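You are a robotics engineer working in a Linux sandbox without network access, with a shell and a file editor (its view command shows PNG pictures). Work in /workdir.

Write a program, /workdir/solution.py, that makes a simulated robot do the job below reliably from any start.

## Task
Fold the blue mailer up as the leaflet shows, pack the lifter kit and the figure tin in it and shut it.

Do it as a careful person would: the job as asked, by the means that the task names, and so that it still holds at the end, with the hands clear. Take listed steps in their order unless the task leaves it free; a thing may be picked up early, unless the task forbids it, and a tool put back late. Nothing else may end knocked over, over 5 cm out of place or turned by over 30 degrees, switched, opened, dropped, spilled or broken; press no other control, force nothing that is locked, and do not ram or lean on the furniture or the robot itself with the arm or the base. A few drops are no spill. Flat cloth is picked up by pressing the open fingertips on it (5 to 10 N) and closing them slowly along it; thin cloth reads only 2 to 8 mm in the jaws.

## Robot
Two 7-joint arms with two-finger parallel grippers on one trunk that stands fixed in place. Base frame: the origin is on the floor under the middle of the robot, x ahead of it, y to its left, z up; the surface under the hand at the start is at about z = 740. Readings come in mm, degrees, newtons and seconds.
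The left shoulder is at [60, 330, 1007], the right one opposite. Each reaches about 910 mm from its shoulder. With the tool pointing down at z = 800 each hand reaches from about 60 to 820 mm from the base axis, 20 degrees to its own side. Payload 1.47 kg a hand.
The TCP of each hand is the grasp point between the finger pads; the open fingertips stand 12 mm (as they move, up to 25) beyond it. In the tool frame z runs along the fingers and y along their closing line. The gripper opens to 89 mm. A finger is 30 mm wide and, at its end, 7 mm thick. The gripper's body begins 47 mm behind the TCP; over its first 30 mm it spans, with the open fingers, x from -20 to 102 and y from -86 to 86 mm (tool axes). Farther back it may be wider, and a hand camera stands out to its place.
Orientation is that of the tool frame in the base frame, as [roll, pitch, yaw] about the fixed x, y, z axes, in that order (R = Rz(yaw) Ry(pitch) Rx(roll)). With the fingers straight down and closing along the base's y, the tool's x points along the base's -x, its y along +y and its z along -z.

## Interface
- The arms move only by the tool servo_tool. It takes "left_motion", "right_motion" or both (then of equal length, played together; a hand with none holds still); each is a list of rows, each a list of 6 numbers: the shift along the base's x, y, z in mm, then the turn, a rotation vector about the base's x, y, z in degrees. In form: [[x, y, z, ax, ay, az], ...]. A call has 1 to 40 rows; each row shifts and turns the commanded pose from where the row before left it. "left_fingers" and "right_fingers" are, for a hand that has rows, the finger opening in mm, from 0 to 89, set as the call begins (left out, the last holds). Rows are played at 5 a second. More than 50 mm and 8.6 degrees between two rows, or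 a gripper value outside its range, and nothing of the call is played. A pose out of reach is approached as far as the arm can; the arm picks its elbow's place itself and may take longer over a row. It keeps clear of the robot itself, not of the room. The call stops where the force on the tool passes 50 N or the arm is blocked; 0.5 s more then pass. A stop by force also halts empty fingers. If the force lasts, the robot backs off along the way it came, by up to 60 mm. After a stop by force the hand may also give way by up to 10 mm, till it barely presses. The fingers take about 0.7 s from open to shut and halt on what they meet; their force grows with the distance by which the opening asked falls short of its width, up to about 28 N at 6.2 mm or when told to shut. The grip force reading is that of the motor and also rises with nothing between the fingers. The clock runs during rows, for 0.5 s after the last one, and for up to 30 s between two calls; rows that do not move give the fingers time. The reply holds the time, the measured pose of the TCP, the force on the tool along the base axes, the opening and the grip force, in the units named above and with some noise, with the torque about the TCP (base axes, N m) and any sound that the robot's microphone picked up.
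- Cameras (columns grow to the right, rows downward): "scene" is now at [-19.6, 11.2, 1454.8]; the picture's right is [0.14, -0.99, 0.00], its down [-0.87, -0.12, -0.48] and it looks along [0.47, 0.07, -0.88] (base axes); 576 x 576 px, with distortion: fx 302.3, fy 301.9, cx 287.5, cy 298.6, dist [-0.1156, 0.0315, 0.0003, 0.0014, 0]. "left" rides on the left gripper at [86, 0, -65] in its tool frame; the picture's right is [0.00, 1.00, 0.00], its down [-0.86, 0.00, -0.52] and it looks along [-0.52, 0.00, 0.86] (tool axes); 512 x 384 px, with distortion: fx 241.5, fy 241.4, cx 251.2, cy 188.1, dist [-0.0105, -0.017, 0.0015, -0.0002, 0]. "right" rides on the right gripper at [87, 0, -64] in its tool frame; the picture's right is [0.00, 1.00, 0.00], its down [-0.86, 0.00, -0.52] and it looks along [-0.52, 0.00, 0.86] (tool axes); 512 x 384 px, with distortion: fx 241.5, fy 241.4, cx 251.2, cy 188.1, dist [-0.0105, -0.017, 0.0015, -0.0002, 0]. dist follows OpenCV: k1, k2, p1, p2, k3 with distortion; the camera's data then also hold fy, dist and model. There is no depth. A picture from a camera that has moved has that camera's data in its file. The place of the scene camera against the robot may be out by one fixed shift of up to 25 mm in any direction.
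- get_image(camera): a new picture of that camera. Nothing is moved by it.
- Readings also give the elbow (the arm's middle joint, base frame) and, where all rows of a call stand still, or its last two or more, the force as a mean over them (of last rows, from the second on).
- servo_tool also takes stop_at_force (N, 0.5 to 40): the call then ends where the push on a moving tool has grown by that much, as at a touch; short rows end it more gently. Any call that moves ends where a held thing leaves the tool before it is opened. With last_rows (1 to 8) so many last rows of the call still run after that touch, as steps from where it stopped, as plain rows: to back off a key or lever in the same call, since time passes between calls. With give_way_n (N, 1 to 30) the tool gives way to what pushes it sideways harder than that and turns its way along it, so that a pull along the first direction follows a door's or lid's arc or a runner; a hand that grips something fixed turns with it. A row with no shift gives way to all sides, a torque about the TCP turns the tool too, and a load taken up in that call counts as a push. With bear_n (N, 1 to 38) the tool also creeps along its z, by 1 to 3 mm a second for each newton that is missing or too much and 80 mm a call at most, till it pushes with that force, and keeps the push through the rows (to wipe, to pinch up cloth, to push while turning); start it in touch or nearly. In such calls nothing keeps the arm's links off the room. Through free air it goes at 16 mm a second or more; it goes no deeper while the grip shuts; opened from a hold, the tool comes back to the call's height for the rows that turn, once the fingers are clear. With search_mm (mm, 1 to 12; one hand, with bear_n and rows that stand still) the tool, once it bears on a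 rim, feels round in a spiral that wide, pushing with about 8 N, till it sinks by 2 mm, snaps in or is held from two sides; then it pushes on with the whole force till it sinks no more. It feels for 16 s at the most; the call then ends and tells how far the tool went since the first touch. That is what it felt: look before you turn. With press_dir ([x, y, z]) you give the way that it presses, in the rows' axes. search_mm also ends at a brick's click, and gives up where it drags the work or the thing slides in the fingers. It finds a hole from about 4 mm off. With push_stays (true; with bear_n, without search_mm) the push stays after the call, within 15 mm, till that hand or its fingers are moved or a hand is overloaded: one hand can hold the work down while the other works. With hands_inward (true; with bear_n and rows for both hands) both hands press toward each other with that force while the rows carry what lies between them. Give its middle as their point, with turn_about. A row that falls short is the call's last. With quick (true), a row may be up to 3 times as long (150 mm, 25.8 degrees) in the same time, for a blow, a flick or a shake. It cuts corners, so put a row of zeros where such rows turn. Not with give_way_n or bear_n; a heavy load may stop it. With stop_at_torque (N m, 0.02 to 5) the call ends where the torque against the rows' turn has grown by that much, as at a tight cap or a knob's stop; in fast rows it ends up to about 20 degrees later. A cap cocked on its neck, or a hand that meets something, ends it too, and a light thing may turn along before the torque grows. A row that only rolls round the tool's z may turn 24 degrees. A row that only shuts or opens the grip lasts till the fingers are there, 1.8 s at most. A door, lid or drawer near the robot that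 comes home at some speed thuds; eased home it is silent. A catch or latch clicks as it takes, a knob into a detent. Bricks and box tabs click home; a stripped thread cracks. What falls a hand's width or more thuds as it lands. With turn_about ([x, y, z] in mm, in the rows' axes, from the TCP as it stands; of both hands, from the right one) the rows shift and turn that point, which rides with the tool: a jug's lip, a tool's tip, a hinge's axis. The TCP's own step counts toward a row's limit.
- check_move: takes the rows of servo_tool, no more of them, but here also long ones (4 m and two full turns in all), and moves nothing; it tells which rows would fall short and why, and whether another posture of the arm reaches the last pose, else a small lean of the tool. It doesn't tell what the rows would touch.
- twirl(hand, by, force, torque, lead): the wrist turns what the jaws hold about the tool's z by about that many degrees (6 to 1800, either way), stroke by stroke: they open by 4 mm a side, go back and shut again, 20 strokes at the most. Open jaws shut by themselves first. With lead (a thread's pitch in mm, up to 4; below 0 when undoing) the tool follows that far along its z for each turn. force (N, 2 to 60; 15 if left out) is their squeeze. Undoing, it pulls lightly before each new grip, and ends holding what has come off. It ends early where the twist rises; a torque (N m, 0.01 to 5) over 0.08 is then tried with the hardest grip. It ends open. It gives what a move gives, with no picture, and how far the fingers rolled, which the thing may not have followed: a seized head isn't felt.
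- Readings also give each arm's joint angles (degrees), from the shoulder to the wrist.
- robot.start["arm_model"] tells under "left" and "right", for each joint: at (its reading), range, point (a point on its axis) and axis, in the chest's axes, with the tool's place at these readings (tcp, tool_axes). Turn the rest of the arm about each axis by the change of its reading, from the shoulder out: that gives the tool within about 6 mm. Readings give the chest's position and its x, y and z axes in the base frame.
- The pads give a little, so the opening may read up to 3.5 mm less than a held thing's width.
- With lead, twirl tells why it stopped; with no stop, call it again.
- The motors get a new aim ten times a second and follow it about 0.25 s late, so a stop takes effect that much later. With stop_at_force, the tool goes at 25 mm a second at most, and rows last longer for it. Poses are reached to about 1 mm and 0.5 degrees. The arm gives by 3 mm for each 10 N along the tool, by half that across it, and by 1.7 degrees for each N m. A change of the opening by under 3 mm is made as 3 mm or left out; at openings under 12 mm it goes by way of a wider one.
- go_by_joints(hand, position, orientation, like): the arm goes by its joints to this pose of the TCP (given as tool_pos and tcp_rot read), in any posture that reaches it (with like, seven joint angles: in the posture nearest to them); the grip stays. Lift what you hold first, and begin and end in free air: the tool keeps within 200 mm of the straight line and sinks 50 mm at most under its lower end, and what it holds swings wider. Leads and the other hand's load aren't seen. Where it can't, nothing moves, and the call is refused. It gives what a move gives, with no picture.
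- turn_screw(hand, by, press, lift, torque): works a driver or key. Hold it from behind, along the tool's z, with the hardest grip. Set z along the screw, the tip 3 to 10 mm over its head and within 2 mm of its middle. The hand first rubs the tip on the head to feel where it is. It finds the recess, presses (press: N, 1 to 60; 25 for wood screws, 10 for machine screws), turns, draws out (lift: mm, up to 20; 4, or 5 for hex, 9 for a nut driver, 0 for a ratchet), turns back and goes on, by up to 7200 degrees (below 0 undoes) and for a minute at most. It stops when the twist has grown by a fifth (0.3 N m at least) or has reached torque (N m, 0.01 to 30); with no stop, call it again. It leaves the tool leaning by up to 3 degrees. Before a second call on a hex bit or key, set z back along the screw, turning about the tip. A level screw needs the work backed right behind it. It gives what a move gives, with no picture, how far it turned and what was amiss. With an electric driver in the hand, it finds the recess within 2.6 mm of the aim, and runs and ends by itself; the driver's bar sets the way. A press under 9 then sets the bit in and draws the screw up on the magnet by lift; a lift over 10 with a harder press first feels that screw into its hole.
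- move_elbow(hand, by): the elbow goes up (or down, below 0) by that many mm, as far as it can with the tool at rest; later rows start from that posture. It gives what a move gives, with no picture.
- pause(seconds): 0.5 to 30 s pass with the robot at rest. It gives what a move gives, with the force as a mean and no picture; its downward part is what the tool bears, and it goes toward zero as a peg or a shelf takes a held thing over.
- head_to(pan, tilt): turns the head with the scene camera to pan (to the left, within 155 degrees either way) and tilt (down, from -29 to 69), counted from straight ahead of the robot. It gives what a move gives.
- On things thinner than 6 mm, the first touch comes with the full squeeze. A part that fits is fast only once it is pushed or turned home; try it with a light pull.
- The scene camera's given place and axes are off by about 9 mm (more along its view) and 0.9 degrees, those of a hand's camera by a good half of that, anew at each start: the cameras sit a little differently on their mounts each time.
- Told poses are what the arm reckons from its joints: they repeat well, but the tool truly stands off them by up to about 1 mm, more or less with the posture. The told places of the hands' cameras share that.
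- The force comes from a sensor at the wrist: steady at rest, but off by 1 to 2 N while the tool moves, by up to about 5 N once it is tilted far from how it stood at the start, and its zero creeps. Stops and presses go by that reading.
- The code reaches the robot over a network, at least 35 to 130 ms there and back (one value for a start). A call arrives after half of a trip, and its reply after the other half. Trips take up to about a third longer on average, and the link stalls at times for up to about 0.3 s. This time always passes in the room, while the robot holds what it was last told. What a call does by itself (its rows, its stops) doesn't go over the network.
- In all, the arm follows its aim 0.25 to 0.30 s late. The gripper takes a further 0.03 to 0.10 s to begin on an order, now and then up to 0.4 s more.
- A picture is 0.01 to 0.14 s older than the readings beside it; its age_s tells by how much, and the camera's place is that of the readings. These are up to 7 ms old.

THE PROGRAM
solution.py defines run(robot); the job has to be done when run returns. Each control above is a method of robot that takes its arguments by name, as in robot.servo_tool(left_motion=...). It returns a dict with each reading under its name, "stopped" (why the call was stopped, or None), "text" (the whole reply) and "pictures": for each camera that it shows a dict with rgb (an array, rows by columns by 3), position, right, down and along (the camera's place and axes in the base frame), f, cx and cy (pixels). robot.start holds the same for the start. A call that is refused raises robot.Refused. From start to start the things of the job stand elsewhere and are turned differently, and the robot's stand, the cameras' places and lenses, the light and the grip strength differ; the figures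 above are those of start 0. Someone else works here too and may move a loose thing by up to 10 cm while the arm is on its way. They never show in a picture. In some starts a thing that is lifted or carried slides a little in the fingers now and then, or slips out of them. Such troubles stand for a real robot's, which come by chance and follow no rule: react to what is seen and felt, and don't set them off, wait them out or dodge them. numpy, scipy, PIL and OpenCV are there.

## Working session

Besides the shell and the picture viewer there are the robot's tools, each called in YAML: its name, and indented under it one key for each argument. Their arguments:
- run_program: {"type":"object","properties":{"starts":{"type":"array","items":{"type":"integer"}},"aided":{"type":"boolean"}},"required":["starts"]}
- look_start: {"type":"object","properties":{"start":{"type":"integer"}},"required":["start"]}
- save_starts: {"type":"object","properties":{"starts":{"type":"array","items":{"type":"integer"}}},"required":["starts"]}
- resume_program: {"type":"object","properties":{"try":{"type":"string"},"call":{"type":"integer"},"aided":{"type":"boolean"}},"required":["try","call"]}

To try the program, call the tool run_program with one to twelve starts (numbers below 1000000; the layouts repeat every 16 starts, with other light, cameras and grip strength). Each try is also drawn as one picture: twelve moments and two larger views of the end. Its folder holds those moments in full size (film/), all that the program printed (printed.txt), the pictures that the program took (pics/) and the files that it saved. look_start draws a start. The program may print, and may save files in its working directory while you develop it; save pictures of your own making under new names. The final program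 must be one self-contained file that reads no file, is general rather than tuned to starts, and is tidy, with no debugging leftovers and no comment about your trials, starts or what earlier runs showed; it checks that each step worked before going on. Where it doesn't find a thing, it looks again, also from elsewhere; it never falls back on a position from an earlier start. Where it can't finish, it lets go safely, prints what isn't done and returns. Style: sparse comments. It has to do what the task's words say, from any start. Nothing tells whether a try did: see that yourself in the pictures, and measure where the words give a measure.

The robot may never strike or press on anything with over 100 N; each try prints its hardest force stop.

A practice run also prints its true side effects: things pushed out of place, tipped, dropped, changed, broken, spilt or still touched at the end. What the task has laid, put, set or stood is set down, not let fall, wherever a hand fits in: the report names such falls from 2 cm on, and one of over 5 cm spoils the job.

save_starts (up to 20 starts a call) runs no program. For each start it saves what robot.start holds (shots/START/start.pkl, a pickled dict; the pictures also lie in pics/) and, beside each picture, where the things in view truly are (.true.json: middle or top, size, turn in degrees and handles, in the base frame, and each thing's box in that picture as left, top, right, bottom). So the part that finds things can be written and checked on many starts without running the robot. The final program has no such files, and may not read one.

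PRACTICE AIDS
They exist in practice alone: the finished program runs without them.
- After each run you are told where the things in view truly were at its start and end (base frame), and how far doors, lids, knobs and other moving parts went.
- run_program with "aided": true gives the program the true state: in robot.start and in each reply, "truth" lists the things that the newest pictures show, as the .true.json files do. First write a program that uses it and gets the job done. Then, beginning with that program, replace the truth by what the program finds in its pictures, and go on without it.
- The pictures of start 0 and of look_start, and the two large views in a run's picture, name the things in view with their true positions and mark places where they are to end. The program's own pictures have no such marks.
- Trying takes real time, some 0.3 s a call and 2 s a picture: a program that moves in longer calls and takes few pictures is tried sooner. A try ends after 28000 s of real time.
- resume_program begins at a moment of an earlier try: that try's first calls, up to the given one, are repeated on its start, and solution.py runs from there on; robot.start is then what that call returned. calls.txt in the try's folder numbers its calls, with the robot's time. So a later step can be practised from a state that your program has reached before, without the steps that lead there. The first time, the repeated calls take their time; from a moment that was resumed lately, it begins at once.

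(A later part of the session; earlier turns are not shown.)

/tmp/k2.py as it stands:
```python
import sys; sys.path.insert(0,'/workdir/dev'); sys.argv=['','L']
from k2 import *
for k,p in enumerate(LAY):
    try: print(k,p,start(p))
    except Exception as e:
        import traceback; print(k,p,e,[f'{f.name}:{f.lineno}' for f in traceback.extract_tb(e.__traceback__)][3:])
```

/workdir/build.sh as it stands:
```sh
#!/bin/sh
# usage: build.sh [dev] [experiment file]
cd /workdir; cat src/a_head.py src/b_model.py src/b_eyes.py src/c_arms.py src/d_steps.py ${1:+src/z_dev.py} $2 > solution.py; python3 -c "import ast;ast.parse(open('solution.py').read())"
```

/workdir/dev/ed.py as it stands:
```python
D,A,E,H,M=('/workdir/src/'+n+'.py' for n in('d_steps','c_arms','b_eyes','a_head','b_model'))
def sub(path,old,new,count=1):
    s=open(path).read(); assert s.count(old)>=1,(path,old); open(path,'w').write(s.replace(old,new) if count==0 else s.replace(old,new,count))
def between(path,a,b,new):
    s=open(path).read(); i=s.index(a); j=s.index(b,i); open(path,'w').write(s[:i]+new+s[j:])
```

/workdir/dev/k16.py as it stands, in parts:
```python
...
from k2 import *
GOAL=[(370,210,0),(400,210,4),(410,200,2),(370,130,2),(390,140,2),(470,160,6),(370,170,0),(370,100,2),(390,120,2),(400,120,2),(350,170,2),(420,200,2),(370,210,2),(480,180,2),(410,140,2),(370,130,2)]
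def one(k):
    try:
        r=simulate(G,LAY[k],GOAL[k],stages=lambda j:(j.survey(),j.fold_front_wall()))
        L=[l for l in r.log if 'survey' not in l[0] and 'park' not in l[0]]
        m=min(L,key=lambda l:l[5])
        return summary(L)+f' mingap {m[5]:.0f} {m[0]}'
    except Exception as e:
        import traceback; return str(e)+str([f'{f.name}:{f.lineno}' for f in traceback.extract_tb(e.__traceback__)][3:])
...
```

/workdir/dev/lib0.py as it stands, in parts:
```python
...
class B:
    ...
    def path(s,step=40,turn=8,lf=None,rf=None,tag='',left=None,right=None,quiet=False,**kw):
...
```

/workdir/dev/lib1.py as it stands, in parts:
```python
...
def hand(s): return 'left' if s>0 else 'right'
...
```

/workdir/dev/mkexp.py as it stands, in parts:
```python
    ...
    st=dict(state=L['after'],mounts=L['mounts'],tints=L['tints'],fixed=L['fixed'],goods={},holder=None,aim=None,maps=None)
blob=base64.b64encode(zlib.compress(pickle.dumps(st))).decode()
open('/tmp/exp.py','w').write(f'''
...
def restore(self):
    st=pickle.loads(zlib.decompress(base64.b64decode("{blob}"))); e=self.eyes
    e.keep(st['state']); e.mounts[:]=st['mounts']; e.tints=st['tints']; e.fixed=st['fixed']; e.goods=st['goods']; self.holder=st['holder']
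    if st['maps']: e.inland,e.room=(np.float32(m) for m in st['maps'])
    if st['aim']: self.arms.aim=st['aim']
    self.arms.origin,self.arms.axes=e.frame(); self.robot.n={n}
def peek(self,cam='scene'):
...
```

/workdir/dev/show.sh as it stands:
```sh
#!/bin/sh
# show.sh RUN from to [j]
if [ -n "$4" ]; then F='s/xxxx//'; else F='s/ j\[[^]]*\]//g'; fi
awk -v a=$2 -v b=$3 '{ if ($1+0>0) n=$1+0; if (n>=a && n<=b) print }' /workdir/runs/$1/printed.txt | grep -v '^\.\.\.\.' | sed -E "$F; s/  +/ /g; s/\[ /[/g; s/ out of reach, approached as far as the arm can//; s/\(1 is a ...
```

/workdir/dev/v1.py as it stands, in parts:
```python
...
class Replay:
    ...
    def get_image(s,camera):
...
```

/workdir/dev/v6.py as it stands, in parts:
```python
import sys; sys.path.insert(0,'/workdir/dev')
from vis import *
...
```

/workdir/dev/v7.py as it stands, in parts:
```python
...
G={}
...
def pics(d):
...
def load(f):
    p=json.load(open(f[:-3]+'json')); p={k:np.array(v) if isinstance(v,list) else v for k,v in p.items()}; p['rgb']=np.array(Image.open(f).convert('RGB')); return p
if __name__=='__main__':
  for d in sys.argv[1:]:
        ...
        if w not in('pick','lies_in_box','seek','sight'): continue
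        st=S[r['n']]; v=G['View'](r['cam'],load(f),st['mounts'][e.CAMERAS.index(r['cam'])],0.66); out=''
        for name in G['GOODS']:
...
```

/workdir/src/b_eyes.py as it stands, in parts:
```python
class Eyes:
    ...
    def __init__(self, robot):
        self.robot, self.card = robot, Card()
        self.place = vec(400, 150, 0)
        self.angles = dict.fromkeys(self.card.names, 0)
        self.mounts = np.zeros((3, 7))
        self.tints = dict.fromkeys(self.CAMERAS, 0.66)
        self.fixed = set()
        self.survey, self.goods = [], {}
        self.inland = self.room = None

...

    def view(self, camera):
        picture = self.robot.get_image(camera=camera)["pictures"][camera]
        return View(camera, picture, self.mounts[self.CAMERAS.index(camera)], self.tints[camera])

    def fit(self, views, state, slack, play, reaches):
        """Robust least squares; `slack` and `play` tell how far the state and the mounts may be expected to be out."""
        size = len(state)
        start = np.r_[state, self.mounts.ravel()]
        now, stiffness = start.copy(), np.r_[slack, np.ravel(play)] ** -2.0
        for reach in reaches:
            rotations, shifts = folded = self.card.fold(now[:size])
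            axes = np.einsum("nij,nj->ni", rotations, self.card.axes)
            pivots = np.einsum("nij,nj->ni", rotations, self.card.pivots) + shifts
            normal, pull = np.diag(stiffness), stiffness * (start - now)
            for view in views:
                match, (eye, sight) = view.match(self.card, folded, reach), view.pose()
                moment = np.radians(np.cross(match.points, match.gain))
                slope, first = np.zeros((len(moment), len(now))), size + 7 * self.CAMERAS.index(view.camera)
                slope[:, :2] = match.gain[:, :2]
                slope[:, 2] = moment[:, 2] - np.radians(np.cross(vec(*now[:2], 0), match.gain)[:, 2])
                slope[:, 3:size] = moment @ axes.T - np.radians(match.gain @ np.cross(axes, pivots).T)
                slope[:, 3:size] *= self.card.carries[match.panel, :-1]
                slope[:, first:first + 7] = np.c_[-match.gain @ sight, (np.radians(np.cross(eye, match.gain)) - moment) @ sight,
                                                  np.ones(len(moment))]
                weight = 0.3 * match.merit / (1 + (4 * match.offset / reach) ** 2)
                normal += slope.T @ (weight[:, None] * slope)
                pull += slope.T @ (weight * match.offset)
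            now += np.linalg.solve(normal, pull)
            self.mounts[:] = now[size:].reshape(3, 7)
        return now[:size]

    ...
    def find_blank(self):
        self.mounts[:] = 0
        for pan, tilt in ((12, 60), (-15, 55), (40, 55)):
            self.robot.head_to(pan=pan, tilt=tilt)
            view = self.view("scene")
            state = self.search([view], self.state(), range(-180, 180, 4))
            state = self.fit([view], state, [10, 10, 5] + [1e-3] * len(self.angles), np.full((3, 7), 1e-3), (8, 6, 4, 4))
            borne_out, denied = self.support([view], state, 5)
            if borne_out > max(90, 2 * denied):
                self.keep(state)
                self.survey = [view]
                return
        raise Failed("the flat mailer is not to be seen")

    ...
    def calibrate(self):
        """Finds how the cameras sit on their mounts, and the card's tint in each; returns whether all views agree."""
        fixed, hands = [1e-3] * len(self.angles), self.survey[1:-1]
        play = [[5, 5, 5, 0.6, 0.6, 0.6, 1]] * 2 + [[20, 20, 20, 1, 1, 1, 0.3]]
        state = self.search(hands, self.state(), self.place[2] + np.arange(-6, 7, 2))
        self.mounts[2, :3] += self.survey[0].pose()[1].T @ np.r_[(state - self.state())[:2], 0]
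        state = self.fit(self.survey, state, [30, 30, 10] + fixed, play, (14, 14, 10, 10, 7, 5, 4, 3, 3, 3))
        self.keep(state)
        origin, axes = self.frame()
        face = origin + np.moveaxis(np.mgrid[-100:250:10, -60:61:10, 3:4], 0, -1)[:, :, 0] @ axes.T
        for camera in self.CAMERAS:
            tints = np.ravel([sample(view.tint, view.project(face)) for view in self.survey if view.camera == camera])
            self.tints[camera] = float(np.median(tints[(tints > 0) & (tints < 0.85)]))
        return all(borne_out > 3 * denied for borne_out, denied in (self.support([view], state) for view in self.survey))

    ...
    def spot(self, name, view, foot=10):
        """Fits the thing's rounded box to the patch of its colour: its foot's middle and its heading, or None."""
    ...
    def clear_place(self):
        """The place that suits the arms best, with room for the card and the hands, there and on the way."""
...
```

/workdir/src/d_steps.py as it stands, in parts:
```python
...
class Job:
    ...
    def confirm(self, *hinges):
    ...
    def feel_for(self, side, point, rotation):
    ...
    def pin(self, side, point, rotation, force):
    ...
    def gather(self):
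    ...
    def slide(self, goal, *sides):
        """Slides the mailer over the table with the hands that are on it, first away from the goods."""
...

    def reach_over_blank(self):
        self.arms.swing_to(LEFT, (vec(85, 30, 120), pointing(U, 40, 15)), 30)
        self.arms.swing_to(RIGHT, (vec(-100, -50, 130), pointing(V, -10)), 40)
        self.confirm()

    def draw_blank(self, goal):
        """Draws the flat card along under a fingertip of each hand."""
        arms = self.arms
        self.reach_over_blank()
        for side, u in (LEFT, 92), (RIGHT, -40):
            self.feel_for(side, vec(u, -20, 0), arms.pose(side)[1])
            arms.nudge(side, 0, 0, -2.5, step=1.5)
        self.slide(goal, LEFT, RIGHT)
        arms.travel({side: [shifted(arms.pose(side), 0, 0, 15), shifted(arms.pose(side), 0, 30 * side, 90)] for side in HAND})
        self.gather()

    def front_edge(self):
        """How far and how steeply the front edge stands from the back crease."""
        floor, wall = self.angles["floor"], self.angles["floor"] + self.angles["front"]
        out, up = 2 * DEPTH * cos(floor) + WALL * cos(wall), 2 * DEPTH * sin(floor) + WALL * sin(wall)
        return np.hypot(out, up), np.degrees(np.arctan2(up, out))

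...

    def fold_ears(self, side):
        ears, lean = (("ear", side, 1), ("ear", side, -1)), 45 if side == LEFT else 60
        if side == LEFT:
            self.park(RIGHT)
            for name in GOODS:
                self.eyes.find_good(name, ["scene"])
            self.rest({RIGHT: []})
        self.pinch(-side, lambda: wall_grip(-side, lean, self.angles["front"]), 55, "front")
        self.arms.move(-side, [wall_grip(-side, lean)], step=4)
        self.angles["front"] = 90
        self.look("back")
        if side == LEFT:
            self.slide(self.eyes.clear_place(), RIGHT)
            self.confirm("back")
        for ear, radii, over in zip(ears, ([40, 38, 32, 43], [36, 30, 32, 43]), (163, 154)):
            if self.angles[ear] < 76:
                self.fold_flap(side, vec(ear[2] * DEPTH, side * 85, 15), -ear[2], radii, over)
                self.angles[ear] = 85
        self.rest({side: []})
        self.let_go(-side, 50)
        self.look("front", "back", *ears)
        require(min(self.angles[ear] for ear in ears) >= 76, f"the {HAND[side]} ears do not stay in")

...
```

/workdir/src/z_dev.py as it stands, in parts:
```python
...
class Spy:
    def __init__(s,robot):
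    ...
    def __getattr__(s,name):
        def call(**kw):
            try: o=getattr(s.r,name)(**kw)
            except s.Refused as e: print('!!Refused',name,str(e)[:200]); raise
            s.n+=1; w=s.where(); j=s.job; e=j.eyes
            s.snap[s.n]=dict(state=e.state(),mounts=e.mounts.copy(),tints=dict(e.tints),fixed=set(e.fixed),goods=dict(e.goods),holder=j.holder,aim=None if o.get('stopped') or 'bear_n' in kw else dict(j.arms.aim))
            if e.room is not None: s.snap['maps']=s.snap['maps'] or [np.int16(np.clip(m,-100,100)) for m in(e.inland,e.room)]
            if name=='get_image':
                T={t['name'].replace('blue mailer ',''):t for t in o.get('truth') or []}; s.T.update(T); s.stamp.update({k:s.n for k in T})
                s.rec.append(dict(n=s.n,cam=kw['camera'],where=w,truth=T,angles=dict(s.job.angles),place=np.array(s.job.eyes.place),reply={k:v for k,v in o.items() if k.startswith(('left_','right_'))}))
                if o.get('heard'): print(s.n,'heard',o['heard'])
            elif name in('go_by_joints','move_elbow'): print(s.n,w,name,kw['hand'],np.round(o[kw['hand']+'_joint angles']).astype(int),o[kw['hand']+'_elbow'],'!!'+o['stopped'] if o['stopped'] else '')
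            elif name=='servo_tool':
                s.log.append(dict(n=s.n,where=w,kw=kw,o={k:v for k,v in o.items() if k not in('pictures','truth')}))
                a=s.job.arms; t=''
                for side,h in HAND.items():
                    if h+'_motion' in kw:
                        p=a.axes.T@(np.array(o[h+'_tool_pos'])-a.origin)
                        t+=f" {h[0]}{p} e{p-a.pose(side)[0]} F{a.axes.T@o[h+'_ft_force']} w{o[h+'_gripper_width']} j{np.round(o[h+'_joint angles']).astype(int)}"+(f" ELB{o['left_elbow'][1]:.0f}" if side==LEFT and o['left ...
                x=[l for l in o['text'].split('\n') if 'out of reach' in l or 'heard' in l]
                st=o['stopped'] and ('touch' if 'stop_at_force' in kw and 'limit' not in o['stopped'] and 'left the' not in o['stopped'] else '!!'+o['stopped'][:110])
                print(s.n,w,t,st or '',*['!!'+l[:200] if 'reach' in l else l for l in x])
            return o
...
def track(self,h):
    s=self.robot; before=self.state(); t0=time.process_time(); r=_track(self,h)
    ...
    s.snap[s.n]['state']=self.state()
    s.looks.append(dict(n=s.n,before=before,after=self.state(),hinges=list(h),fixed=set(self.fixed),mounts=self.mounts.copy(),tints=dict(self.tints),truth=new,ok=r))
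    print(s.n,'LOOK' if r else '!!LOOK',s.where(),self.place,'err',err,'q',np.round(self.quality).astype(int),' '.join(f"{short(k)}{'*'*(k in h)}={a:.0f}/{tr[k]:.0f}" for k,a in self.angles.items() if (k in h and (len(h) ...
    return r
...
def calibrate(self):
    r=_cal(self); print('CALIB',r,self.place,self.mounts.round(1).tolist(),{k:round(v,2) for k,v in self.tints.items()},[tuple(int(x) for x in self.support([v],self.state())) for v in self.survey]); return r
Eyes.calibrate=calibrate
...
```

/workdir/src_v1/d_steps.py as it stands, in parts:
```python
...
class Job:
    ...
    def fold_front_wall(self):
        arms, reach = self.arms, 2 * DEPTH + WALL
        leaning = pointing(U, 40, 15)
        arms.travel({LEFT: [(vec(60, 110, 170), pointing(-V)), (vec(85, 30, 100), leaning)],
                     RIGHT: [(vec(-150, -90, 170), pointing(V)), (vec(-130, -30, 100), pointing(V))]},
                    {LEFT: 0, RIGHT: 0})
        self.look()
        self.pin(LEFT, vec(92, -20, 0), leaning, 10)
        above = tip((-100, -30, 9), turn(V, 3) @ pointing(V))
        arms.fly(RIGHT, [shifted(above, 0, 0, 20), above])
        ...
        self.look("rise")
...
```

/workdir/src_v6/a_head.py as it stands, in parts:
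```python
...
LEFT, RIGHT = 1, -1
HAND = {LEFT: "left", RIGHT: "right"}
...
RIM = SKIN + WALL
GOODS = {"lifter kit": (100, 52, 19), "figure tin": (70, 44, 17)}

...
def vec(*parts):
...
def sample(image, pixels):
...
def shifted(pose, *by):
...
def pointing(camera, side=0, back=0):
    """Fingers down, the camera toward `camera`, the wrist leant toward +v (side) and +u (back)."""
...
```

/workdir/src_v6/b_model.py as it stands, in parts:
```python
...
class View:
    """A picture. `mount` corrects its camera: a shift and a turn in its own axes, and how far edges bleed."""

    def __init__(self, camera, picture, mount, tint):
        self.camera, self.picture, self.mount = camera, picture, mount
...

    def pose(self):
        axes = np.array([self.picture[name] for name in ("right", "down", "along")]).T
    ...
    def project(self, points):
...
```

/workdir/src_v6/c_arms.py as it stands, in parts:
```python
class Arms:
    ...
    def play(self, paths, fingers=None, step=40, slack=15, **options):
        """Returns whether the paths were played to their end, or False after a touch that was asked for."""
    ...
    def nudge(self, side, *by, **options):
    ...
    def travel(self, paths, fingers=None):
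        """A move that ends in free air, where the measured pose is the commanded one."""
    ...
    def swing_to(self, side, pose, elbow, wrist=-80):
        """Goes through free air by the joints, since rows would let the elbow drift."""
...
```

```bash
cd /workdir; cat > /tmp/p.py <<'EOF'
import sys; sys.path.insert(0,'/workdir/dev')
from ed import *
between(M,'    def __init__(self, camera, picture, mount, tint):','    def pose(self):','''    def __init__(self, camera, picture, mount, balance):
        self.camera, self.picture, self.mount = camera, picture, mount
        self.rgb = cv2.GaussianBlur(np.float32(picture["rgb"] * balance), (0, 0), 0.7)
        red, green, blue = np.moveaxis(self.rgb, 2, 0)
        warm = (red + green) / 2
        self.layers = np.float32(np.dstack([warm - 0.66 * blue, warm + 0.3 < 0.84 * blue, red > 1.35 * blue + 10]))

''')
sub(H,'GOODS = {','BLUE = np.array([80, 110, 144])\nGOODS = {')
sub(E,'''        self.mounts = np.zeros((3, 7))
        self.tints = dict.fromkeys(self.CAMERAS, 0.66)
''','''        self.mounts, self.balances = np.zeros((3, 7)), np.ones((3, 3))
''')
between(E,'    def view(self, camera):','    def fit(','''    def view(self, camera, picture=None):
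        picture, index = picture or self.robot.get_image(camera=camera)["pictures"][camera], self.CAMERAS.index(camera)
        return View(camera, picture, self.mounts[index], self.balances[index])

''')
sub(E,'''        self.mounts[:] = 0
''','''        self.mounts[:], self.balances[:] = 0, 1
''')
sub(E,"and the card's tint in each;","and their colour casts;")
between(E,'''        for camera in self.CAMERAS:
            tints =''','        return all(borne_out','''        for camera, balance in zip(self.CAMERAS, self.balances):
            colours = np.vstack([sample(view.rgb, view.project(face)) for view in self.survey if view.camera == camera])
            colours = colours[colours[..., 2] > colours[..., 0]]
            if len(colours):
                gains = BLUE / np.median(colours, 0)
                balance[:] = gains / gains[1]
        self.survey = [self.view(view.camera, view.picture) for view in self.survey]
''')
Z='/workdir/src/z_dev.py'
sub(Z,'tints=dict(e.tints)','balances=e.balances.copy()')
sub(Z,'tints=dict(self.tints)','balances=self.balances.copy()')
sub(Z,"{k:round(v,2) for k,v in self.tints.items()}","self.balances.round(2).tolist()")
sub('/workdir/dev/mkexp.py',"e.tints=st['tints']","e.balances[:]=st['balances']")
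sub('/workdir/dev/mkexp.py',"blob=base64","if 'balances' not in st:\n    sys.path.insert(0,'/workdir/dev'); from v7 import balances; st['balances']=balances(d)\nblob=base64")
sub('/workdir/dev/v7.py',"if __name__",'''def balances(d):
    S=pickle.load(open(d+'/snap.pkl','rb')); L=pickle.load(open(d+'/looks.pkl','rb')); st=S[L[0]['n']]; p=L[0]['after']
    if 'balances' in st: return st['balances']
    face=np.r_[p[:2],740]+np.moveaxis(np.mgrid[-100:250:10,-60:61:10,3:4],0,-1)[:,:,0]@G['turn'](G['Z'],p[2]).T; out={}
    for r,f in pics(d):
        if r['n']>20: break
        v=G['View'](r['cam'],load(f),st['mounts'][G['Eyes'].CAMERAS.index(r['cam'])],1); c=G['sample'](v.rgb,v.project(face)); out.setdefault(r['cam'],[]).append(c[c[...,2]>c[...,0]])
    g=np.array([G['BLUE']/np.median(np.vstack(out[c]),0) for c in G['Eyes'].CAMERAS]); return g/g[:,1:2]
if __name__''')
sub('/workdir/dev/v7.py',"T={}\n","T={}; B=balances(d)\n")
sub('/workdir/dev/v7.py',"st['mounts'][e.CAMERAS.index(r['cam'])],0.66)","st['mounts'][e.CAMERAS.index(r['cam'])],B[e.CAMERAS.index(r['cam'])])")
EOF
python3 /tmp/p.py; ./build.sh dev; export OMP_NUM_THREADS=1; python3 dev/v7.py runs/062_start273 | head -30; cat dev/v5.py dev/v6.py | head -60
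```

```text
273 329 sight right  | kit 0.33 [-0.4  0.5  1.4] 0.9 | tin 0.29 [-2.  -0.5  1.3] 1.2
273 331 sight right  | kit 0.37 [-1.2 -0.5 -0.3] 0.5 | tin 0.34 [-2.5 -1.  -1.1] 1.7
273 333 sight right  | kit 0.42 [-0.4  0.8  2.8] 1.1 | tin 0.29 [-1.  -0.1  3. ] 0.8
273 335 sight right  | kit 0.33 [-1.   0.7  2.3] 0.5 | tin 0.30 [-1.9 -0.4  1.5] 0.6
273 350 lies_in_box right  | kit 1.50 - | tin 1.50 -
273 351 lies_in_box left  | kit 1.50 - | tin 1.32 [ 4.2 -2.7 -5. ] -0.9
273 352 lies_in_box scene  | kit 0.46 [2.9 0.6 0.4] 1.0 | tin 0.30 [ 2.9 -0.8 -0.3] 1.5
273 355 seek scene  | kit 0.46 [2.9 0.6 0.4] 0.9 | tin 0.35 [ 2.8 -0.5 -0.3] 0.9
273 358 sight right  | kit 0.29 [-0.6  0.3  1.7] 0.6 | tin 0.26 [-1.8 -0.7  0.9] 1.2
273 360 sight right  | kit 0.43 [-0.9 -0.4 -0. ] 0.6 | tin 0.39 [-2.4 -1.  -1.3] 1.8
273 362 sight right  | kit 0.37 [-0.8  0.7  2.3] 0.5 | tin 0.40 [-1.6 -0.2  2.7] 1.0
273 364 sight right  | kit 0.27 [-0.8  0.5  1.5] 0.3 | tin 0.33 [-2.2 -0.4  1.2] 1.1
273 379 lies_in_box right  | kit 1.50 - | tin 1.50 -
273 380 lies_in_box left  | kit 1.50 - | tin 1.26 [ 3.7 -2.2 -5.3] -6.3
273 381 lies_in_box scene  | kit 0.41 [3.3 0.7 0.3] 1.2 | tin 0.30 [ 3.1 -0.8 -0.2] 1.5
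273 384 seek scene  | kit 0.44 [3.1 0.8 0.3] 0.8 | tin 0.29 [ 3.  -0.7 -0.2] 1.4
273 387 sight right  | kit 0.23 [-1.   0.3  1.7] 0.9 | tin 0.25 [-2.2 -0.3  0.8] 1.3
273 389 sight right  | kit 0.41 [-1.2 -0.3  0.8] 0.2 | tin 0.42 [-2.4 -1.  -0.9] 2.1
273 391 sight right  | kit 0.35 [-0.7  0.8  3.2] 0.8 | tin 0.32 [-1.2 -0.   2.8] 0.4
273 393 sight right  | kit 0.30 [-0.9  0.4  1.2] 0.7 | tin 0.28 [-2.4 -0.5  1.3] 0.5
273 408 lies_in_box right  | kit 1.50 - | tin 1.50 -
273 409 lies_in_box left  | kit 1.50 - | tin 1.40 [ 2.8 -1.9 -7.6] -64.0
273 410 lies_in_box scene  | kit 0.38 [2.7 0.2 0.3] 1.2 | tin 0.31 [ 3.  -0.8 -0.2] 1.3
273 413 seek scene  | kit 0.43 [3.1 0.8 0.3] 0.8 | tin 0.36 [ 2.9 -0.5 -0.3] 1.0
273 416 sight right  | kit 0.26 [-0.8  0.2  1.7] 0.8 | tin 0.34 [-2.  -0.4  1. ] 1.4
273 418 sight right  | kit 0.41 [-0.8 -0.3  1.4] 0.5 | tin 0.32 [-2.4 -0.9 -0.7] 2.6
273 420 sight right  | kit 0.41 [-0.9  0.7  2.4] 0.3 | tin 0.27 [-1.4 -0.1  2.5] 0.5
273 422 sight right  | kit 0.29 [-1.4  0.5  1.8] 0.4 | tin 0.29 [-2.4 -0.3  1.3] 0.9
src=open('/workdir/dev/v1.py').read().split("if __name__")[0]; exec(src)
ims=[]
for run,n in (('050_start11',284),('049_start13',255),('050_start11',307),('050_start11',292)):
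    e,R,rp,txt=calib(run); i=[k for k,r in enumerate(R) if r['n']==n][0]; rp.i=i; v=e.view('right')
    redness, yellowness = np.moveaxis(-np.diff(np.log(v.rgb + 4)), 2, 0)
    m=(yellowness > 0.55) & (yellowness > redness + 0.38) & (redness > -0.1); m2=(redness > 0.35) & (redness > yellowness + 0.12)
    a=v.picture['rgb'].copy(); b=a.copy(); b[m]=(255,0,255); b[m2]=(0,255,255)
    ims.append(np.vstack([cv2.resize(x[100:240,200:320],None,fx=3.5,fy=3.5,interpolation=cv2.INTER_NEAREST) for x in(a,b)]))
Image.fromarray(np.hstack(ims)).save('/tmp/a.png')
import sys; sys.path.insert(0,'/workdir/dev')
from vis import *
ims=[]
for s in range(16):
    S=pickle.load(open(f'/workdir/shots/{s}/start.pkl','rb')); v=View('scene',S['pictures']['scene'],np.zeros(7),0.66)
    g=np.moveaxis(np.mgrid[900:-100:-5,1000:-600:-5,740:741],0,-1)[:,:,0].astype(float)
    im=np.uint8(sample(v.rgb,v.project(g)))
    for y in (600,700,800): cv2.line(im,((1000-y)//5,0),((1000-y)//5,200),(255,0,0) if y==700 else (0,255,255))
    for x in (0,400): cv2.line(im,(0,(900-x)//5),(320,(900-x)//5),(0,255,255))
    cv2.putText(im,str(s),(280,20),0,0.6,(255,255,0),2); ims.append(im)
Image.fromarray(np.vstack([np.hstack(ims[k:k+4]) for k in range(0,16,4)])).save('/tmp/a.png')
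```

```bash
cd /workdir; cat > dev/v9.py <<'EOF'
import sys; sys.path.insert(0,'/workdir/dev')
from v7 import *
from multiprocessing import Pool
def one(d):
    try: S=pickle.load(open(d+'/snap.pkl','rb')); P=list(pics(d)); B=balances(d)
    except Exception as x: return []
    e=G['Eyes'](None); e.inland=np.float32(S['maps'][0]); T={}; out=[]
    names={int(l.split()[0]):' '.join(l.split()[2:4]) for l in open(d+'/printed.txt') if ' SPOT ' in l}
    for r,f in P:
        T.update(r['truth']); w=r['where'].split(':')[0]
        if r['n'] not in names or r['n']<30: continue
        name=names[r['n']]; t=r['truth'].get(name)
        if not t: continue
        i=e.CAMERAS.index(r['cam']); v=G['View'](r['cam'],load(f),S[r['n']]['mounts'][i],B[i])
        foot=10 if w!='lies_in_box' else 3 if 'kit' in name else 22
        x=e.spot(name,v,foot)
        out.append((d[-12:],r['n'],w,r['cam'],name,round(e.miss,2),x and np.r_[x[0]-t['centre']+[0,0,t['size'][2]/2],(x[1]-t['yaw']+90)%180-90]))
    return out
with Pool(2) as P: R=sum(P.map(one,sorted(sum((glob.glob(a) for a in sys.argv[1:]),[]))),[])
for r in R:
    if r[6] is None or r[5]>0.9 or np.abs(r[6][:2]).max()>(7 if r[2]=='lies_in_box' else 4.5) or abs(r[6][3])>4: print(*r)
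for w in('sight','lies_in_box','fold_ears','seek'):
    E=np.array([np.r_[r[6],r[5]] for r in R if r[2]==w and r[6] is not None]); print(w,len(E),E.mean(0).round(2).tolist(),E.std(0).round(2).tolist())
EOF
export OMP_NUM_THREADS=1; python3 dev/v9.py 'runs/05[789]*' 'runs/06[02]*'
```

```text
059_start257 322 lies_in_box right lifter kit 1.5 None
059_start257 323 lies_in_box left lifter kit 1.5 None
059_start257 345 lies_in_box right lifter kit 1.5 None
059_start257 346 lies_in_box left lifter kit 1.5 None
059_start257 368 lies_in_box right lifter kit 1.5 None
059_start257 369 lies_in_box left lifter kit 1.5 None
059_start258 428 lies_in_box right lifter kit 1.5 None
059_start258 431 seek scene lifter kit 0.36 [-5.5  0.2 10.5  1.2]
059_start258 449 lies_in_box right lifter kit 1.49 [-3.5 -1.7 -0.5  2.4]
059_start258 452 seek scene lifter kit 0.42 [-5.2 -0.4 10.3  0.9]
059_start258 470 lies_in_box right lifter kit 1.5 [-3.4 -1.9 -0.5  2.5]
059_start258 473 seek scene lifter kit 0.38 [-5.6  0.  10.4  1.2]
059_start264 324 lies_in_box right lifter kit 1.5 None
059_start264 325 lies_in_box left lifter kit 0.5 [ -0.4 -14.3  -5.4  -1.5]
059_start264 346 lies_in_box right lifter kit 1.5 None
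059_start264 347 lies_in_box left lifter kit 0.49 [ -0.4 -13.8  -5.4  -1.5]
059_start264 368 lies_in_box right lifter kit 1.5 None
059_start264 369 lies_in_box left lifter kit 0.49 [ -0.4 -13.8  -5.4  -1.5]
059_start269 95 fold_ears scene lifter kit 0.94 [1.8 0.9 0.1 3.1]
059_start269 96 fold_ears scene figure tin 0.27 [5.1 0.3 0.1 0.6]
060_start268 356 lies_in_box right lifter kit 1.5 None
060_start268 357 lies_in_box left lifter kit 0.91 [ 0.3 -6.2 -4.2  2.2]
062_start273 350 lies_in_box right lifter kit 1.5 None
062_start273 351 lies_in_box left lifter kit 1.5 None
062_start273 379 lies_in_box right lifter kit 1.5 None
062_start273 380 lies_in_box left lifter kit 1.5 None
062_start273 381 lies_in_box scene lifter kit 0.43 [ 7.3 -2.5 -5.9  1.2]
062_start273 408 lies_in_box right lifter kit 1.5 None
062_start273 409 lies_in_box left lifter kit 1.5 None
062_start276 365 lies_in_box right lifter kit 1.5 None
sight 76 [-0.49, -0.08, 1.15, 0.16, 0.37] [0.87, 0.87, 1.19, 0.52, 0.09]
lies_in_box 50 [0.81, 1.21, -2.98, 0.44, 0.55] [2.54, 4.86, 2.21, 1.11, 0.23]
fold_ears 58 [1.63, -0.09, 0.39, 0.77, 0.37] [1.62, 1.04, 0.39, 1.4, 0.1]
seek 14 [-0.28, 0.65, 3.19, 1.2, 0.41] [3.16, 0.91, 3.93, 0.39, 0.04]
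```

```bash
cd /workdir; cat > /tmp/p.py <<'EOF'
import sys; sys.path.insert(0,'/workdir/dev')
from ed import *
between(D,'    def reach_over_blank(','    def front_edge(','''    def draw_blank(self, goal):
        """Draws the flat card along under a fingertip of each hand."""
        arms, spots = self.arms, {LEFT: vec(135, 20, 0), RIGHT: vec(-40, -20, 0)}
        for side, spot in spots.items():
            arms.swing_to(side, (spot + (0, 30 * side, 130), pointing(-side * V, 15 * side)), 35)
        self.confirm()
        for side, spot in spots.items():
            self.feel_for(side, spot, pointing(-side * V, 15 * side))
            arms.nudge(side, 0, 0, -2.5, step=1.5)
        self.slide(goal, LEFT, RIGHT)
        arms.travel({side: [shifted(arms.pose(side), 0, 0, 15), shifted(arms.pose(side), 0, 30 * side, 110)] for side in HAND})
        self.gather()

''')
sub(D,'''        self.reach_over_blank()
        self.angles.update(floor=self.angles["floor"] + self.angles["back"], back=0)
        self.pin(LEFT, vec(92, -20, 0), pointing(U, 40, 15), 20)
''','''        leaning = pointing(U, 40, 15)
        arms.swing_to(LEFT, (vec(85, 30, 120), leaning), 30)
        arms.swing_to(RIGHT, (vec(-100, -50, 130), pointing(V, -10)), 40)
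        self.confirm()
        self.angles.update(floor=self.angles["floor"] + self.angles["back"], back=0)
        self.pin(LEFT, vec(92, -20, 0), leaning, 20)
''')
EOF
python3 /tmp/p.py; export OMP_NUM_THREADS=1; sed -i 's/(400,210,4),(410,200,2)/(360,130,2),(420,210,4)/; s/r=simulate(G,LAY\[k\],GOAL\[k\],stages=lambda j:(j.survey(),j.fold_front_wall()))/r=simulate(G,LAY[k],GOAL[k],stages=lambda j:(j.survey(),j.raise_front_wall()))/' dev/k16.py; python3 dev/k16.py
cat > /tmp/x.py <<'EOF'
def work(self):
    self.draw_blank(self.eyes.clear_place()); peek(self)
EOF
python3 dev/mkexp.py 062_start273 27 /tmp/x.py; head -40 runs/062_start273/calls.txt | tail -16
```

```text
0 (329, 153, 27)  mingap 218 slide:184<draw_blank:196
1 (334, 108, -28)  mingap 216 feel_for:112<draw_blank:194
2 (335, 181, -16)  mingap 218 draw_blank:195<raise_front_wall:248
3 (330, 93, 7)  mingap 218 slide:184<draw_blank:196
4 (303, 73, 3)  mingap 218 slide:184<draw_blank:196
5 (508, 207, -19)  mingap 192 feel_for:112<draw_blank:194
6 (370, 131, 12)  mingap 218 slide:184<draw_blank:196
7 (316, 176, -5)  mingap 218 draw_blank:197<raise_front_wall:248
8 (369, 71, -26)  mingap 217 feel_for:112<draw_blank:194
9 (391, 98, -6)  mingap 218 draw_blank:197<raise_front_wall:248
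10 (357, 179, -34)  mingap 202 feel_for:112<draw_blank:194
11 (442, 231, 3)  mingap 218 draw_blank:195<raise_front_wall:248
12 (353, 183, 7)  mingap 248 pry_front_edge:223<raise_front_wall:257
13 (523, 218, 16)  mingap 218 draw_blank:197<raise_front_wall:248
14 (342, 149, 3)  mingap 218 slide:184<draw_blank:196
15 (332, 109, -22)  mingap 218 draw_blank:197<raise_front_wall:248
25 45.0 s get_image
26 45.1 s get_image
27 45.2 s get_image
28 48.2 s go_by_joints
29 50.8 s go_by_joints
30 50.9 s get_image
31 51.0 s get_image
32 51.1 s get_image
33 52.6 s servo_tool
34 53.9 s servo_tool
35 54.9 s servo_tool
36 56.4 s servo_tool
37 58.2 s servo_tool
38 59.2 s servo_tool
39 62.3 s servo_tool
40 63.7 s servo_tool
```

resume_program:
  try: "062_start273"
  call: 27
  aided: true

```text
start 273: the program ran to its end; ended at 71 s after 21 calls; force stops 0; side effects: none; picture: runs/063_start273/film.png
truly, at the start (base frame, mm): blue mailer middle [334.0, 108.0, 741.0], turned -118.0 degrees; lifter kit middle [430.0, -341.0, 759.0], turned -107.0 degrees; blue mailer inside top [338.0, 106.0, 743.0], turned -118.0 degrees; figure tin middle [336.0, -307.0, 758.0], turned -114.0 degrees; blue mailer left lid wing middle [526.0, 118.0, 741.0], turned to 0.0 degrees (shut 90.0, open 0.0); blue mailer left back ear middle [457.0, 164.0, 741.0], turned to 0.0 degrees (shut 90.0, open 0.0); blue mailer lid middle [479.0, 30.0, 741.0], turned to -0.0 degrees (shut 90.0, open 0.0); blue mailer back wall middle [407.0, 68.0, 741.0], turned to -0.0 degrees (shut 90.0, open 0.0); blue mailer tuck flap middle [547.0, -7.0, 741.0], turned to -0.0 degrees (shut 90.0, open 0.0); blue mailer left outer wall middle [391.0, 213.0, 741.0], turned to -0.0 degrees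 (shut 90.0, open 0.0); blue mailer left wall top middle [408.0, 244.0, 741.0], turned to -0.0 degrees (shut 90.0, open 0.0); blue mailer right lid wing middle [431.0, -58.0, 741.0], turned to 0.0 degrees (shut 90.0, open 0.0); blue mailer left inner wall middle [424.0, 274.0, 741.0], turned to -0.0 degrees (shut 90.0, open 0.0); blue mailer right back ear middle [355.0, -26.0, 741.0], turned to 0.0 degrees (shut 90.0, open 0.0); swap goods board middle [383.0, -324.0, 745.0], turned -110.0 degrees; blue mailer left front ear middle [313.0, 241.0, 741.0], turned to -0.0 degrees (shut 90.0, open 0.0)
truly, at the end (base frame, mm): blue mailer middle [360.0, 113.0, 742.0], turned -114.0 degrees; lifter kit middle [430.0, -341.0, 759.0], turned -107.0 degrees; blue mailer inside top [363.0, 111.0, 743.0], turned -114.0 degrees; figure tin middle [336.0, -307.0, 758.0], turned -114.0 degrees; blue mailer right inner wall middle [283.0, -60.0, 742.0], turned to -0.0 degrees (shut 90.0, open 0.0); blue mailer right wall top middle [297.0, -29.0, 742.0], turned to 0.0 degrees (shut 90.0, open 0.0); blue mailer right back ear middle [391.0, -19.0, 742.0], turned to 0.0 degrees (shut 90.0, open 0.0); blue mailer right outer wall middle [311.0, 3.0, 742.0], turned to 0.0 degrees (shut 90.0, open 0.0); blue mailer left front ear middle [328.0, 244.0, 742.0], turned to 0.0 degrees (shut 90.0, open 0.0); blue mailer left inner wall middle [436.0, 285.0, 742.0], turned to 0.0 degrees (shut 90.0, open 0.0); blue mailer left wall top middle [422.0, 254.0, 742.0], turned to 0.0 degrees (shut 90.0, open 0.0); blue mailer left outer wall middle [408.0, 222.0, 742.0], turned to 0.0 degrees (shut 90.0, open 0.0); blue mailer right lid wing middle [469.0, -45.0, 742.0], turned to 0.0 degrees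 (shut 90.0, open 0.0); blue mailer right front ear middle [242.0, 47.0, 742.0], turned to 0.0 degrees (shut 90.0, open 0.0); blue mailer back wall middle [436.0, 79.0, 742.0], turned to -0.0 degrees (shut 90.0, open 0.0); blue mailer front wall middle [284.0, 146.0, 742.0], turned to 0.0 degrees (shut 90.0, open 0.0)
truly, parts that move: blue mailer left lid wing turns from 90 (shut) to 0 (open) degrees: 0 at the start, 0 to 0 on the way, 0 at the end; blue mailer left back ear turns from 90 (shut) to 0 (open) degrees: 0 at the start, 0 to 0 on the way, 0 at the end; blue mailer lid turns from 90 (shut) to 0 (open) degrees: -0 at the start, -0 to -0 on the way, 0 at the end; blue mailer back wall turns from 90 (shut) to 0 (open) degrees: -0 at the start, -0 to -0 on the way, -0 at the end; blue mailer tuck flap turns from 90 (shut) to 0 (open) degrees: -0 at the start, -0 to -0 on the way, 0 at the end; blue mailer left outer wall turns from 90 (shut) to 0 (open) degrees: -0 at the start, -0 to -0 on the way, 0 at the end; blue mailer left wall top turns from 90 (shut) to 0 (open) degrees: -0 at the start, -0 to -0 on the way, 0 at the end; blue mailer right lid wing turns from 90 (shut) to 0 (open) degrees: 0 at the start, 0 to 0 on the way, 0 at the end
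1.3  5.1] w0.0 j[ -3  39  56 128 -52  26  -2] 
40 draw_blank:846<_work:1365  l[114.2 151.4 139.3] e[-0.5 -0.6  1.6] F[-0.2 -0.2  0. ] w0.0 j[-66  21  80 130 -10  43 -68] r[ -9.5 -41.7 137.2] e[ 0.1 -0.9 -0.6] F[ 0.   0.  -0.1] w0.0 j[-31  30  88 134 -36  37 -11] 
41 rest:755<_work:1365  l[148.8  52.  140.4] e[0.3 0.2 1.1] F[0. 0. 0.] w0.0 j[-66  21  80 129 -10  43 -68] r[-55.2 -52.6 137.3] e[0.2 0.4 0.1] F[ 0.1 -0.3 -0.1] w0.0 j[-31  31  88 134 -36  38 -11] 
42 rest:757<_work:1365 go_by_joints left [-145   45  119  144   16   77 -107] [-68.9, 476.0, 1231.8] 
43 rest:757<_work:1365 go_by_joints right [-94  63 117 159 -12  28 -55] [86.9, -584.0, 1160.0] 
44 rest:758<_work:1365  l[ -8.1 200.  260.3] e[ 0.3 -0.4 -0.4] F[-0.1 -0.5  1. ] w88.8 j[-145   45  119  144   16   77 -107] r[ -22.1 -199.2  260.3] e[ 0.6  0.3 -0.3] F[-0.  -0.2  0.1] w88.8 j[-94  63 116 159 -12  28 -55] 
47 LOOK gather:805<_work:1365 [359.6 112.8 -23.6] err [-0.4 -0.2  0.4] q [755   8]   0s
   TRUE [360.0, 113.0, 742.0] -114.0 tilt 0 {}
.....................................................................................................................................................................................................................................................................................................................................................................................................................................................................................................................................................................................................................................................................................................................................................................................................................................................................................................................................................................................................................................................................................................................................................................................................................................................................................................................................................................................................................................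...................................................................................................
```

```bash
cd /workdir; dev/show.sh 063_start273 28 41; cat dev/sw.py | head -20; grep -h -A7 'pin:7' runs/060_start26[235]/printed.txt | grep -E 'pry|pin' | sed -E 's/ j\[[^]]*\]//g; s/  +/ /g' | head -20
```

```text
28 draw_blank:840<_work:1365 go_by_joints left [-45 32 75 122 -21 51 -77] [215.0, 411.9, 1246.8] 
29 draw_blank:840<_work:1365 go_by_joints right [-30 16 91 139 -32 30 24] [155.9, -325.2, 1289.1] 
32 LOOK confirm:745<_work:1365 [334.5 107.4 -28.1] err [0.5 -0.6 -0.1] q [382 35] 0s
33 feel_for:761<_work:1365 l[134.2 26.3 34.7] e[-0.8 -0. 0.2] F[0.1 -0. 0.7] w0.0 
34 feel_for:762<_work:1365 l[134.1 26.2 30.2] e[-0. -0.1 11.5] F[-0. 0.1 1. ] w0.0 touch
35 draw_blank:844<_work:1365 l[134.1 26.2 30. ] e[0. 0. 2.3] F[-1.8 0.4 5.2] w0.0 
36 feel_for:761<_work:1365 r[-39.5 -27.2 33.8] e[0.5 -0.9 -0.7] F[0.2 -0.4 0.4] w0.0 
37 feel_for:762<_work:1365 r[-39.9 -26.2 30.3] e[-0.4 1. 12.5] F[0. -0.1 0.5] w0.0 touch
38 draw_blank:844<_work:1365 r[-39.9 -26.2 30.1] e[0. 0. 2.3] F[0.2 -1.8 5. ] w0.0 
39 slide:833<_work:1365 l[114.9 121.9 30.6] e[0.2 -0. 2.9] F[0.1 -0. 0.2] w0.0 r[-9.9 -10.8 30.2] e[-0.3 -0.1 2.4] F[-1.2 -1.3 5.1] w0.0 
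40 draw_blank:846<_work:1365 l[114.2 151.4 139.3] e[-0.5 -0.6 1.6] F[-0.2 -0.2 0. ] w0.0 r[-9.5 -41.7 137.2] e[0.1 -0.9 -0.6] F[0. 0. -0.1] w0.0 
41 rest:755<_work:1365 l[148.8 52. 140.4] e[0.3 0.2 1.1] F[0. 0. 0.] w0.0 r[-55.2 -52.6 137.3] e[0.2 0.4 0.1] F[0.1 -0.3 -0.1] w0.0 
import sys; sys.path.insert(0,'/workdir/dev')
from ik import *
np.set_printoptions(precision=0,suppress=True,linewidth=200)
def swivel(h,q):
    P=fk(h,q)[2]; S,E,W=P[0],P[3],P[5]; a=(W-S)/np.linalg.norm(W-S); up=Z-a*(a@Z); up/=np.linalg.norm(up); e=E-S; out=np.cross(up,a)*(1 if h=='left' else -1)
    return np.degrees(np.arctan2(e@out,e@up))
if __name__=='__main__':
  for run in ('050_start5','050_start11'):
    L=pickle.load(open(f'runs/{run}/log.pkl','rb'))
    for a,b in list(zip(L,L[1:]))[:60]:
        for h in('left','right'):
            if h+'_motion' in b['kw'] and b['n']-a['n']!=3:
                q=np.array(a['o'][h+'_joint angles']); q1=np.array(b['o'][h+'_joint angles'])
                if np.abs(q-q1).max()<25: continue
                p,R,_,_=fk(h,q); x=q.copy()
                for r in b['kw'][h+'_motion']:
                    for k in range(2):
                        p=p+np.array(r[:3])/2; R=Rot.from_rotvec(np.radians(r[3:])/2).as_matrix()@R
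                        x,ok=ik(h,x,p,R)
                print(b['n'],h[0],q,q1,x,'sw %.0f -> real %.0f sim %.0f'%(swivel(h,q),swivel(h,q1),swivel(h,x)))
33 pin:756<fold_front_wall:895 l[98.3 -4.3 29.1] e[-0. 0.6 0.1] F[0.2 0.1 0.1] w0.0 
34 pin:757<fold_front_wall:895 l[98.4 -4.4 27.3] e[ 0.1 -0.1 14.2] F[ 0.3 -0.1 0.8] w0.0 touch
35 pin:758<fold_front_wall:895 l[98. -4.2 25.4] e[-0.4 0.3 -1.9] F[-2.2 3.2 11. ] w0.0 
39 pry_front_edge:838<fold_front_wall:895 r[-99.2 -29.4 33.4] e[-0.7 0.6 0.1] F[-0.1 0.2 0.2] w0.0 
40 pry_front_edge:839<fold_front_wall:895 r[-99.4 -30.1 27.1] e[-0.2 -0.7 5.7] F[ 0.2 -0. 0.3] w0.0 touch
41 pry_front_edge:841<fold_front_wall:895 r[-124.1 -29.8 28.2] e[0.4 0.2 0.1] F[-0. 0.3 0. ] w0.0 
42 pry_front_edge:842<fold_front_wall:895 r[-124.6 -29.7 24.3] e[-0.6 0.1 2.6] F[-0.1 -0.1 -0.2] w0.0 touch
43 pry_front_edge:845<fold_front_wall:895 r[-119.2 -29.4 24.4] e[-2.5 0.3 0.1] F[-5.5 -1.2 1.9] w0.0 
44 pry_front_edge:851<fold_front_wall:895 r[-84. -29.3 120.9] e[-4.5 0.4 1.3] F[-10.3 -2. 5.4] w0.0 
77 pin:756<fold_back_wall:929 r[ -0.2 -153.6 29.8] e[-0.2 0.1 0.1] F[ 0.1 -0.2 0.1] w0.0 
78 pin:757<fold_back_wall:929 r[ -0.3 -153.5 24.8] e[-0.1 0.1 11. ] F[ 0.3 -0.1 0.6] w0.0 touch
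79 pin:758<fold_back_wall:929 r[ 0. -153.2 24.3] e[ 0.3 0.3 -0.5] F[-1.3 -4.6 13.6] w0.0 
33 pin:756<fold_front_wall:895 l[97.8 -4.6 28.3] e[-0.5 0.3 -0.7] F[ 0.3 -0.1 0.5] w0.0 
34 pin:757<fold_front_wall:895 l[97.7 -4.3 26.8] e[-0. 0.3 14.5] F[-0.2 0.3 0.8] w0.0 touch
35 pin:758<fold_front_wall:895 l[97.7 -4. 25.1] e[-0. 0.3 -1.7] F[-2.1 1.2 9.3] w0.0 
39 pry_front_edge:838<fold_front_wall:895 r[-98.6 -30.1 31.9] e[-0.2 -0.1 -1.4] F[0.6 0.2 0.3] w0.0 
40 pry_front_edge:839<fold_front_wall:895 r[-98.4 -30.1 27.5] e[0.2 0. 7.6] F[-0. 0.3 0.3] w0.0 touch
41 pry_front_edge:841<fold_front_wall:895 r[-124.5 -30.5 28. ] e[-0.1 -0.5 -0.5] F[0.3 0.1 0. ] w0.0 
42 pry_front_edge:842<fold_front_wall:895 r[-124.6 -29.9 24.4] e[-0.2 0.6 2.9] F[0.2 0.1 0.4] w0.0 touch
43 pry_front_edge:845<fold_front_wall:895 r[-118.5 -30.5 24.4] e[-1.8 -0.6 0. ] F[-4. -0.4 0.2] w0.0 
```

```bash
cd /workdir; cat > /tmp/p.py <<'EOF'
import sys; sys.path.insert(0,'/workdir/dev')
from ed import *
sub(D,'''            arms.nudge(side, 0, 0, -2.5, step=1.5)
        self.slide(''','''        arms.play({side: [shifted(arms.pose(side), 0, 0, -3)] for side in HAND}, step=1.5)
        self.slide(''')
EOF
python3 /tmp/p.py; python3 dev/mkexp.py 062_start273 27 /tmp/x.py
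```

```text
(no output)
```

resume_program:
  try: "062_start273"
  call: 27
  aided: true

```text
start 273: the program ran to its end; ended at 70 s after 20 calls; force stops 0; side effects: none; picture: runs/064_start273/film.png
truly, at the start (base frame, mm): blue mailer middle [334.0, 108.0, 741.0], turned -118.0 degrees; lifter kit middle [430.0, -341.0, 759.0], turned -107.0 degrees; blue mailer inside top [338.0, 106.0, 743.0], turned -118.0 degrees; figure tin middle [336.0, -307.0, 758.0], turned -114.0 degrees; blue mailer left lid wing middle [526.0, 118.0, 741.0], turned to 0.0 degrees (shut 90.0, open 0.0); blue mailer left back ear middle [457.0, 164.0, 741.0], turned to 0.0 degrees (shut 90.0, open 0.0); blue mailer lid middle [479.0, 30.0, 741.0], turned to -0.0 degrees (shut 90.0, open 0.0); blue mailer back wall middle [407.0, 68.0, 741.0], turned to -0.0 degrees (shut 90.0, open 0.0); blue mailer tuck flap middle [547.0, -7.0, 741.0], turned to -0.0 degrees (shut 90.0, open 0.0); blue mailer left outer wall middle [391.0, 213.0, 741.0], turned to -0.0 degrees (shut 90.0, open 0.0); blue mailer left wall top middle [408.0, 244.0, 741.0], turned to -0.0 degrees (shut 90.0, open 0.0); blue mailer right lid wing middle [431.0, -58.0, 741.0], turned to 0.0 degrees (shut 90.0, open 0.0); blue mailer left inner wall middle [424.0, 274.0, 741.0], turned to -0.0 degrees (shut 90.0, open 0.0); blue mailer right back ear middle [355.0, -26.0, 741.0], turned to 0.0 degrees (shut 90.0, open 0.0); swap goods board middle [383.0, -324.0, 745.0], turned -110.0 degrees; blue mailer left front ear middle [313.0, 241.0, 741.0], turned to -0.0 degrees (shut 90.0, open 0.0)
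truly, at the end (base frame, mm): blue mailer middle [362.0, 127.0, 742.0], turned -102.0 degrees; lifter kit middle [430.0, -341.0, 759.0], turned -107.0 degrees; blue mailer inside top [365.0, 127.0, 743.0], turned -102.0 degrees; figure tin middle [336.0, -307.0, 758.0], turned -114.0 degrees; blue mailer right inner wall middle [321.0, -57.0, 742.0], turned to 0.0 degrees (shut 90.0, open 0.0); blue mailer right wall top middle [328.0, -24.0, 742.0], turned to 0.0 degrees (shut 90.0, open 0.0); blue mailer left inner wall middle [402.0, 312.0, 742.0], turned to 0.0 degrees (shut 90.0, open 0.0); blue mailer left wall top middle [395.0, 279.0, 742.0], turned to 0.0 degrees (shut 90.0, open 0.0); blue mailer right outer wall middle [336.0, 10.0, 742.0], turned to 0.0 degrees (shut 90.0, open 0.0); blue mailer left front ear middle [305.0, 250.0, 742.0], turned to 0.0 degrees (shut 90.0, open 0.0); blue mailer left outer wall middle [387.0, 245.0, 742.0], turned to 0.0 degrees (shut 90.0, open 0.0); blue mailer right back ear middle [418.0, 5.0, 742.0], turned to 0.0 degrees (shut 90.0, open 0.0); blue mailer right front ear middle [259.0, 40.0, 742.0], turned to 0.0 degrees (shut 90.0, open 0.0); blue mailer left back ear middle [464.0, 215.0, 742.0], turned to 0.0 degrees (shut 90.0, open 0.0); blue mailer right lid wing middle [500.0, -6.0, 742.0], turned to 0.0 degrees (shut 90.0, open 0.0); blue mailer front wall middle [281.0, 145.0, 742.0], turned to 0.1 degrees (shut 90.0, open 0.0)
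truly, parts that move: blue mailer left lid wing turns from 90 (shut) to 0 (open) degrees: 0 at the start, 0 to 0.1 on the way, 0.1 at the end; blue mailer left back ear turns from 90 (shut) to 0 (open) degrees: 0 at the start, 0 to 0 on the way, 0 at the end; blue mailer lid turns from 90 (shut) to 0 (open) degrees: -0 at the start, -0 to -0 on the way, 0 at the end; blue mailer back wall turns from 90 (shut) to 0 (open) degrees: -0 at the start, -0 to -0 on the way, -0 at the end; blue mailer tuck flap turns from 90 (shut) to 0 (open) degrees: -0 at the start, -0 to -0 on the way, 0 at the end; blue mailer left outer wall turns from 90 (shut) to 0 (open) degrees: -0 at the start, -0 to -0 on the way, 0 at the end; blue mailer left wall top turns from 90 (shut) to 0 (open) degrees: -0 at the start, -0 to -0 on the way, 0 at the end; blue mailer right lid wing turns from 90 (shut) to 0 (open) degrees: 0 at the start, 0 to 0 on the way, 0 at the end
.6] w0.0 j[ -2  39  56 128 -52  25  -1] 
39 draw_blank:846<_work:1365  l[114.7 151.6 137.1] e[-0.2 -0.2 -0.1] F[0.3 0.1 0. ] w0.0 j[-64  22  80 130 -11  43 -67] r[ -9.5 -41.2 137. ] e[-0.   0.3 -0.1] F[ 0.2 -0.1  0. ] w0.0 j[-31  30  88 134 -36  37 -10] 
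40 rest:755<_work:1365  l[149.4  51.6 137.4] e[ 0.4 -0.1  0.3] F[0.  0.  0.3] w0.0 j[-64  22  79 129 -11  43 -67] r[-55.2 -52.7 136.9] e[ 0.   0.  -0.1] F[-0.1 -0.2  0. ] w0.0 j[-30  30  88 134 -36  37 -10] 
41 rest:757<_work:1365 go_by_joints left [-145   45  119  144   16   77 -107] [-68.0, 476.0, 1233.1] 
42 rest:757<_work:1365 go_by_joints right [-95  63 117 160 -12  28 -55] [86.2, -583.9, 1160.1] 
43 rest:758<_work:1365  l[ -7.5 200.1 260.3] e[ 0.3 -0.1 -0.1] F[-0.4 -0.5  1.1] w88.8 j[-145   45  119  144   16   77 -107] r[ -22.  -199.4  260.2] e[ 0.5 -0.1 -0.6] F[-0.  -0.1  0.1] w88.8 j[-94  63 117 159 -12  28 -55] 
46 LOOK gather:805<_work:1365 [361.2 127.7 -12.2] err [-0.8  0.7 -0.2] q [755   7]   0s
   TRUE [362.0, 127.0, 742.0] -102.0 tilt 0 {}
........................................................................................................................................................................................................................................................................................................................................................................................................................................................................................................................................................................................................................................................................................................................................................................................................................................................................................................................................................................................................................................................................................................................................................................................................................................................................................................................................................................................................................................................................................................................................
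```

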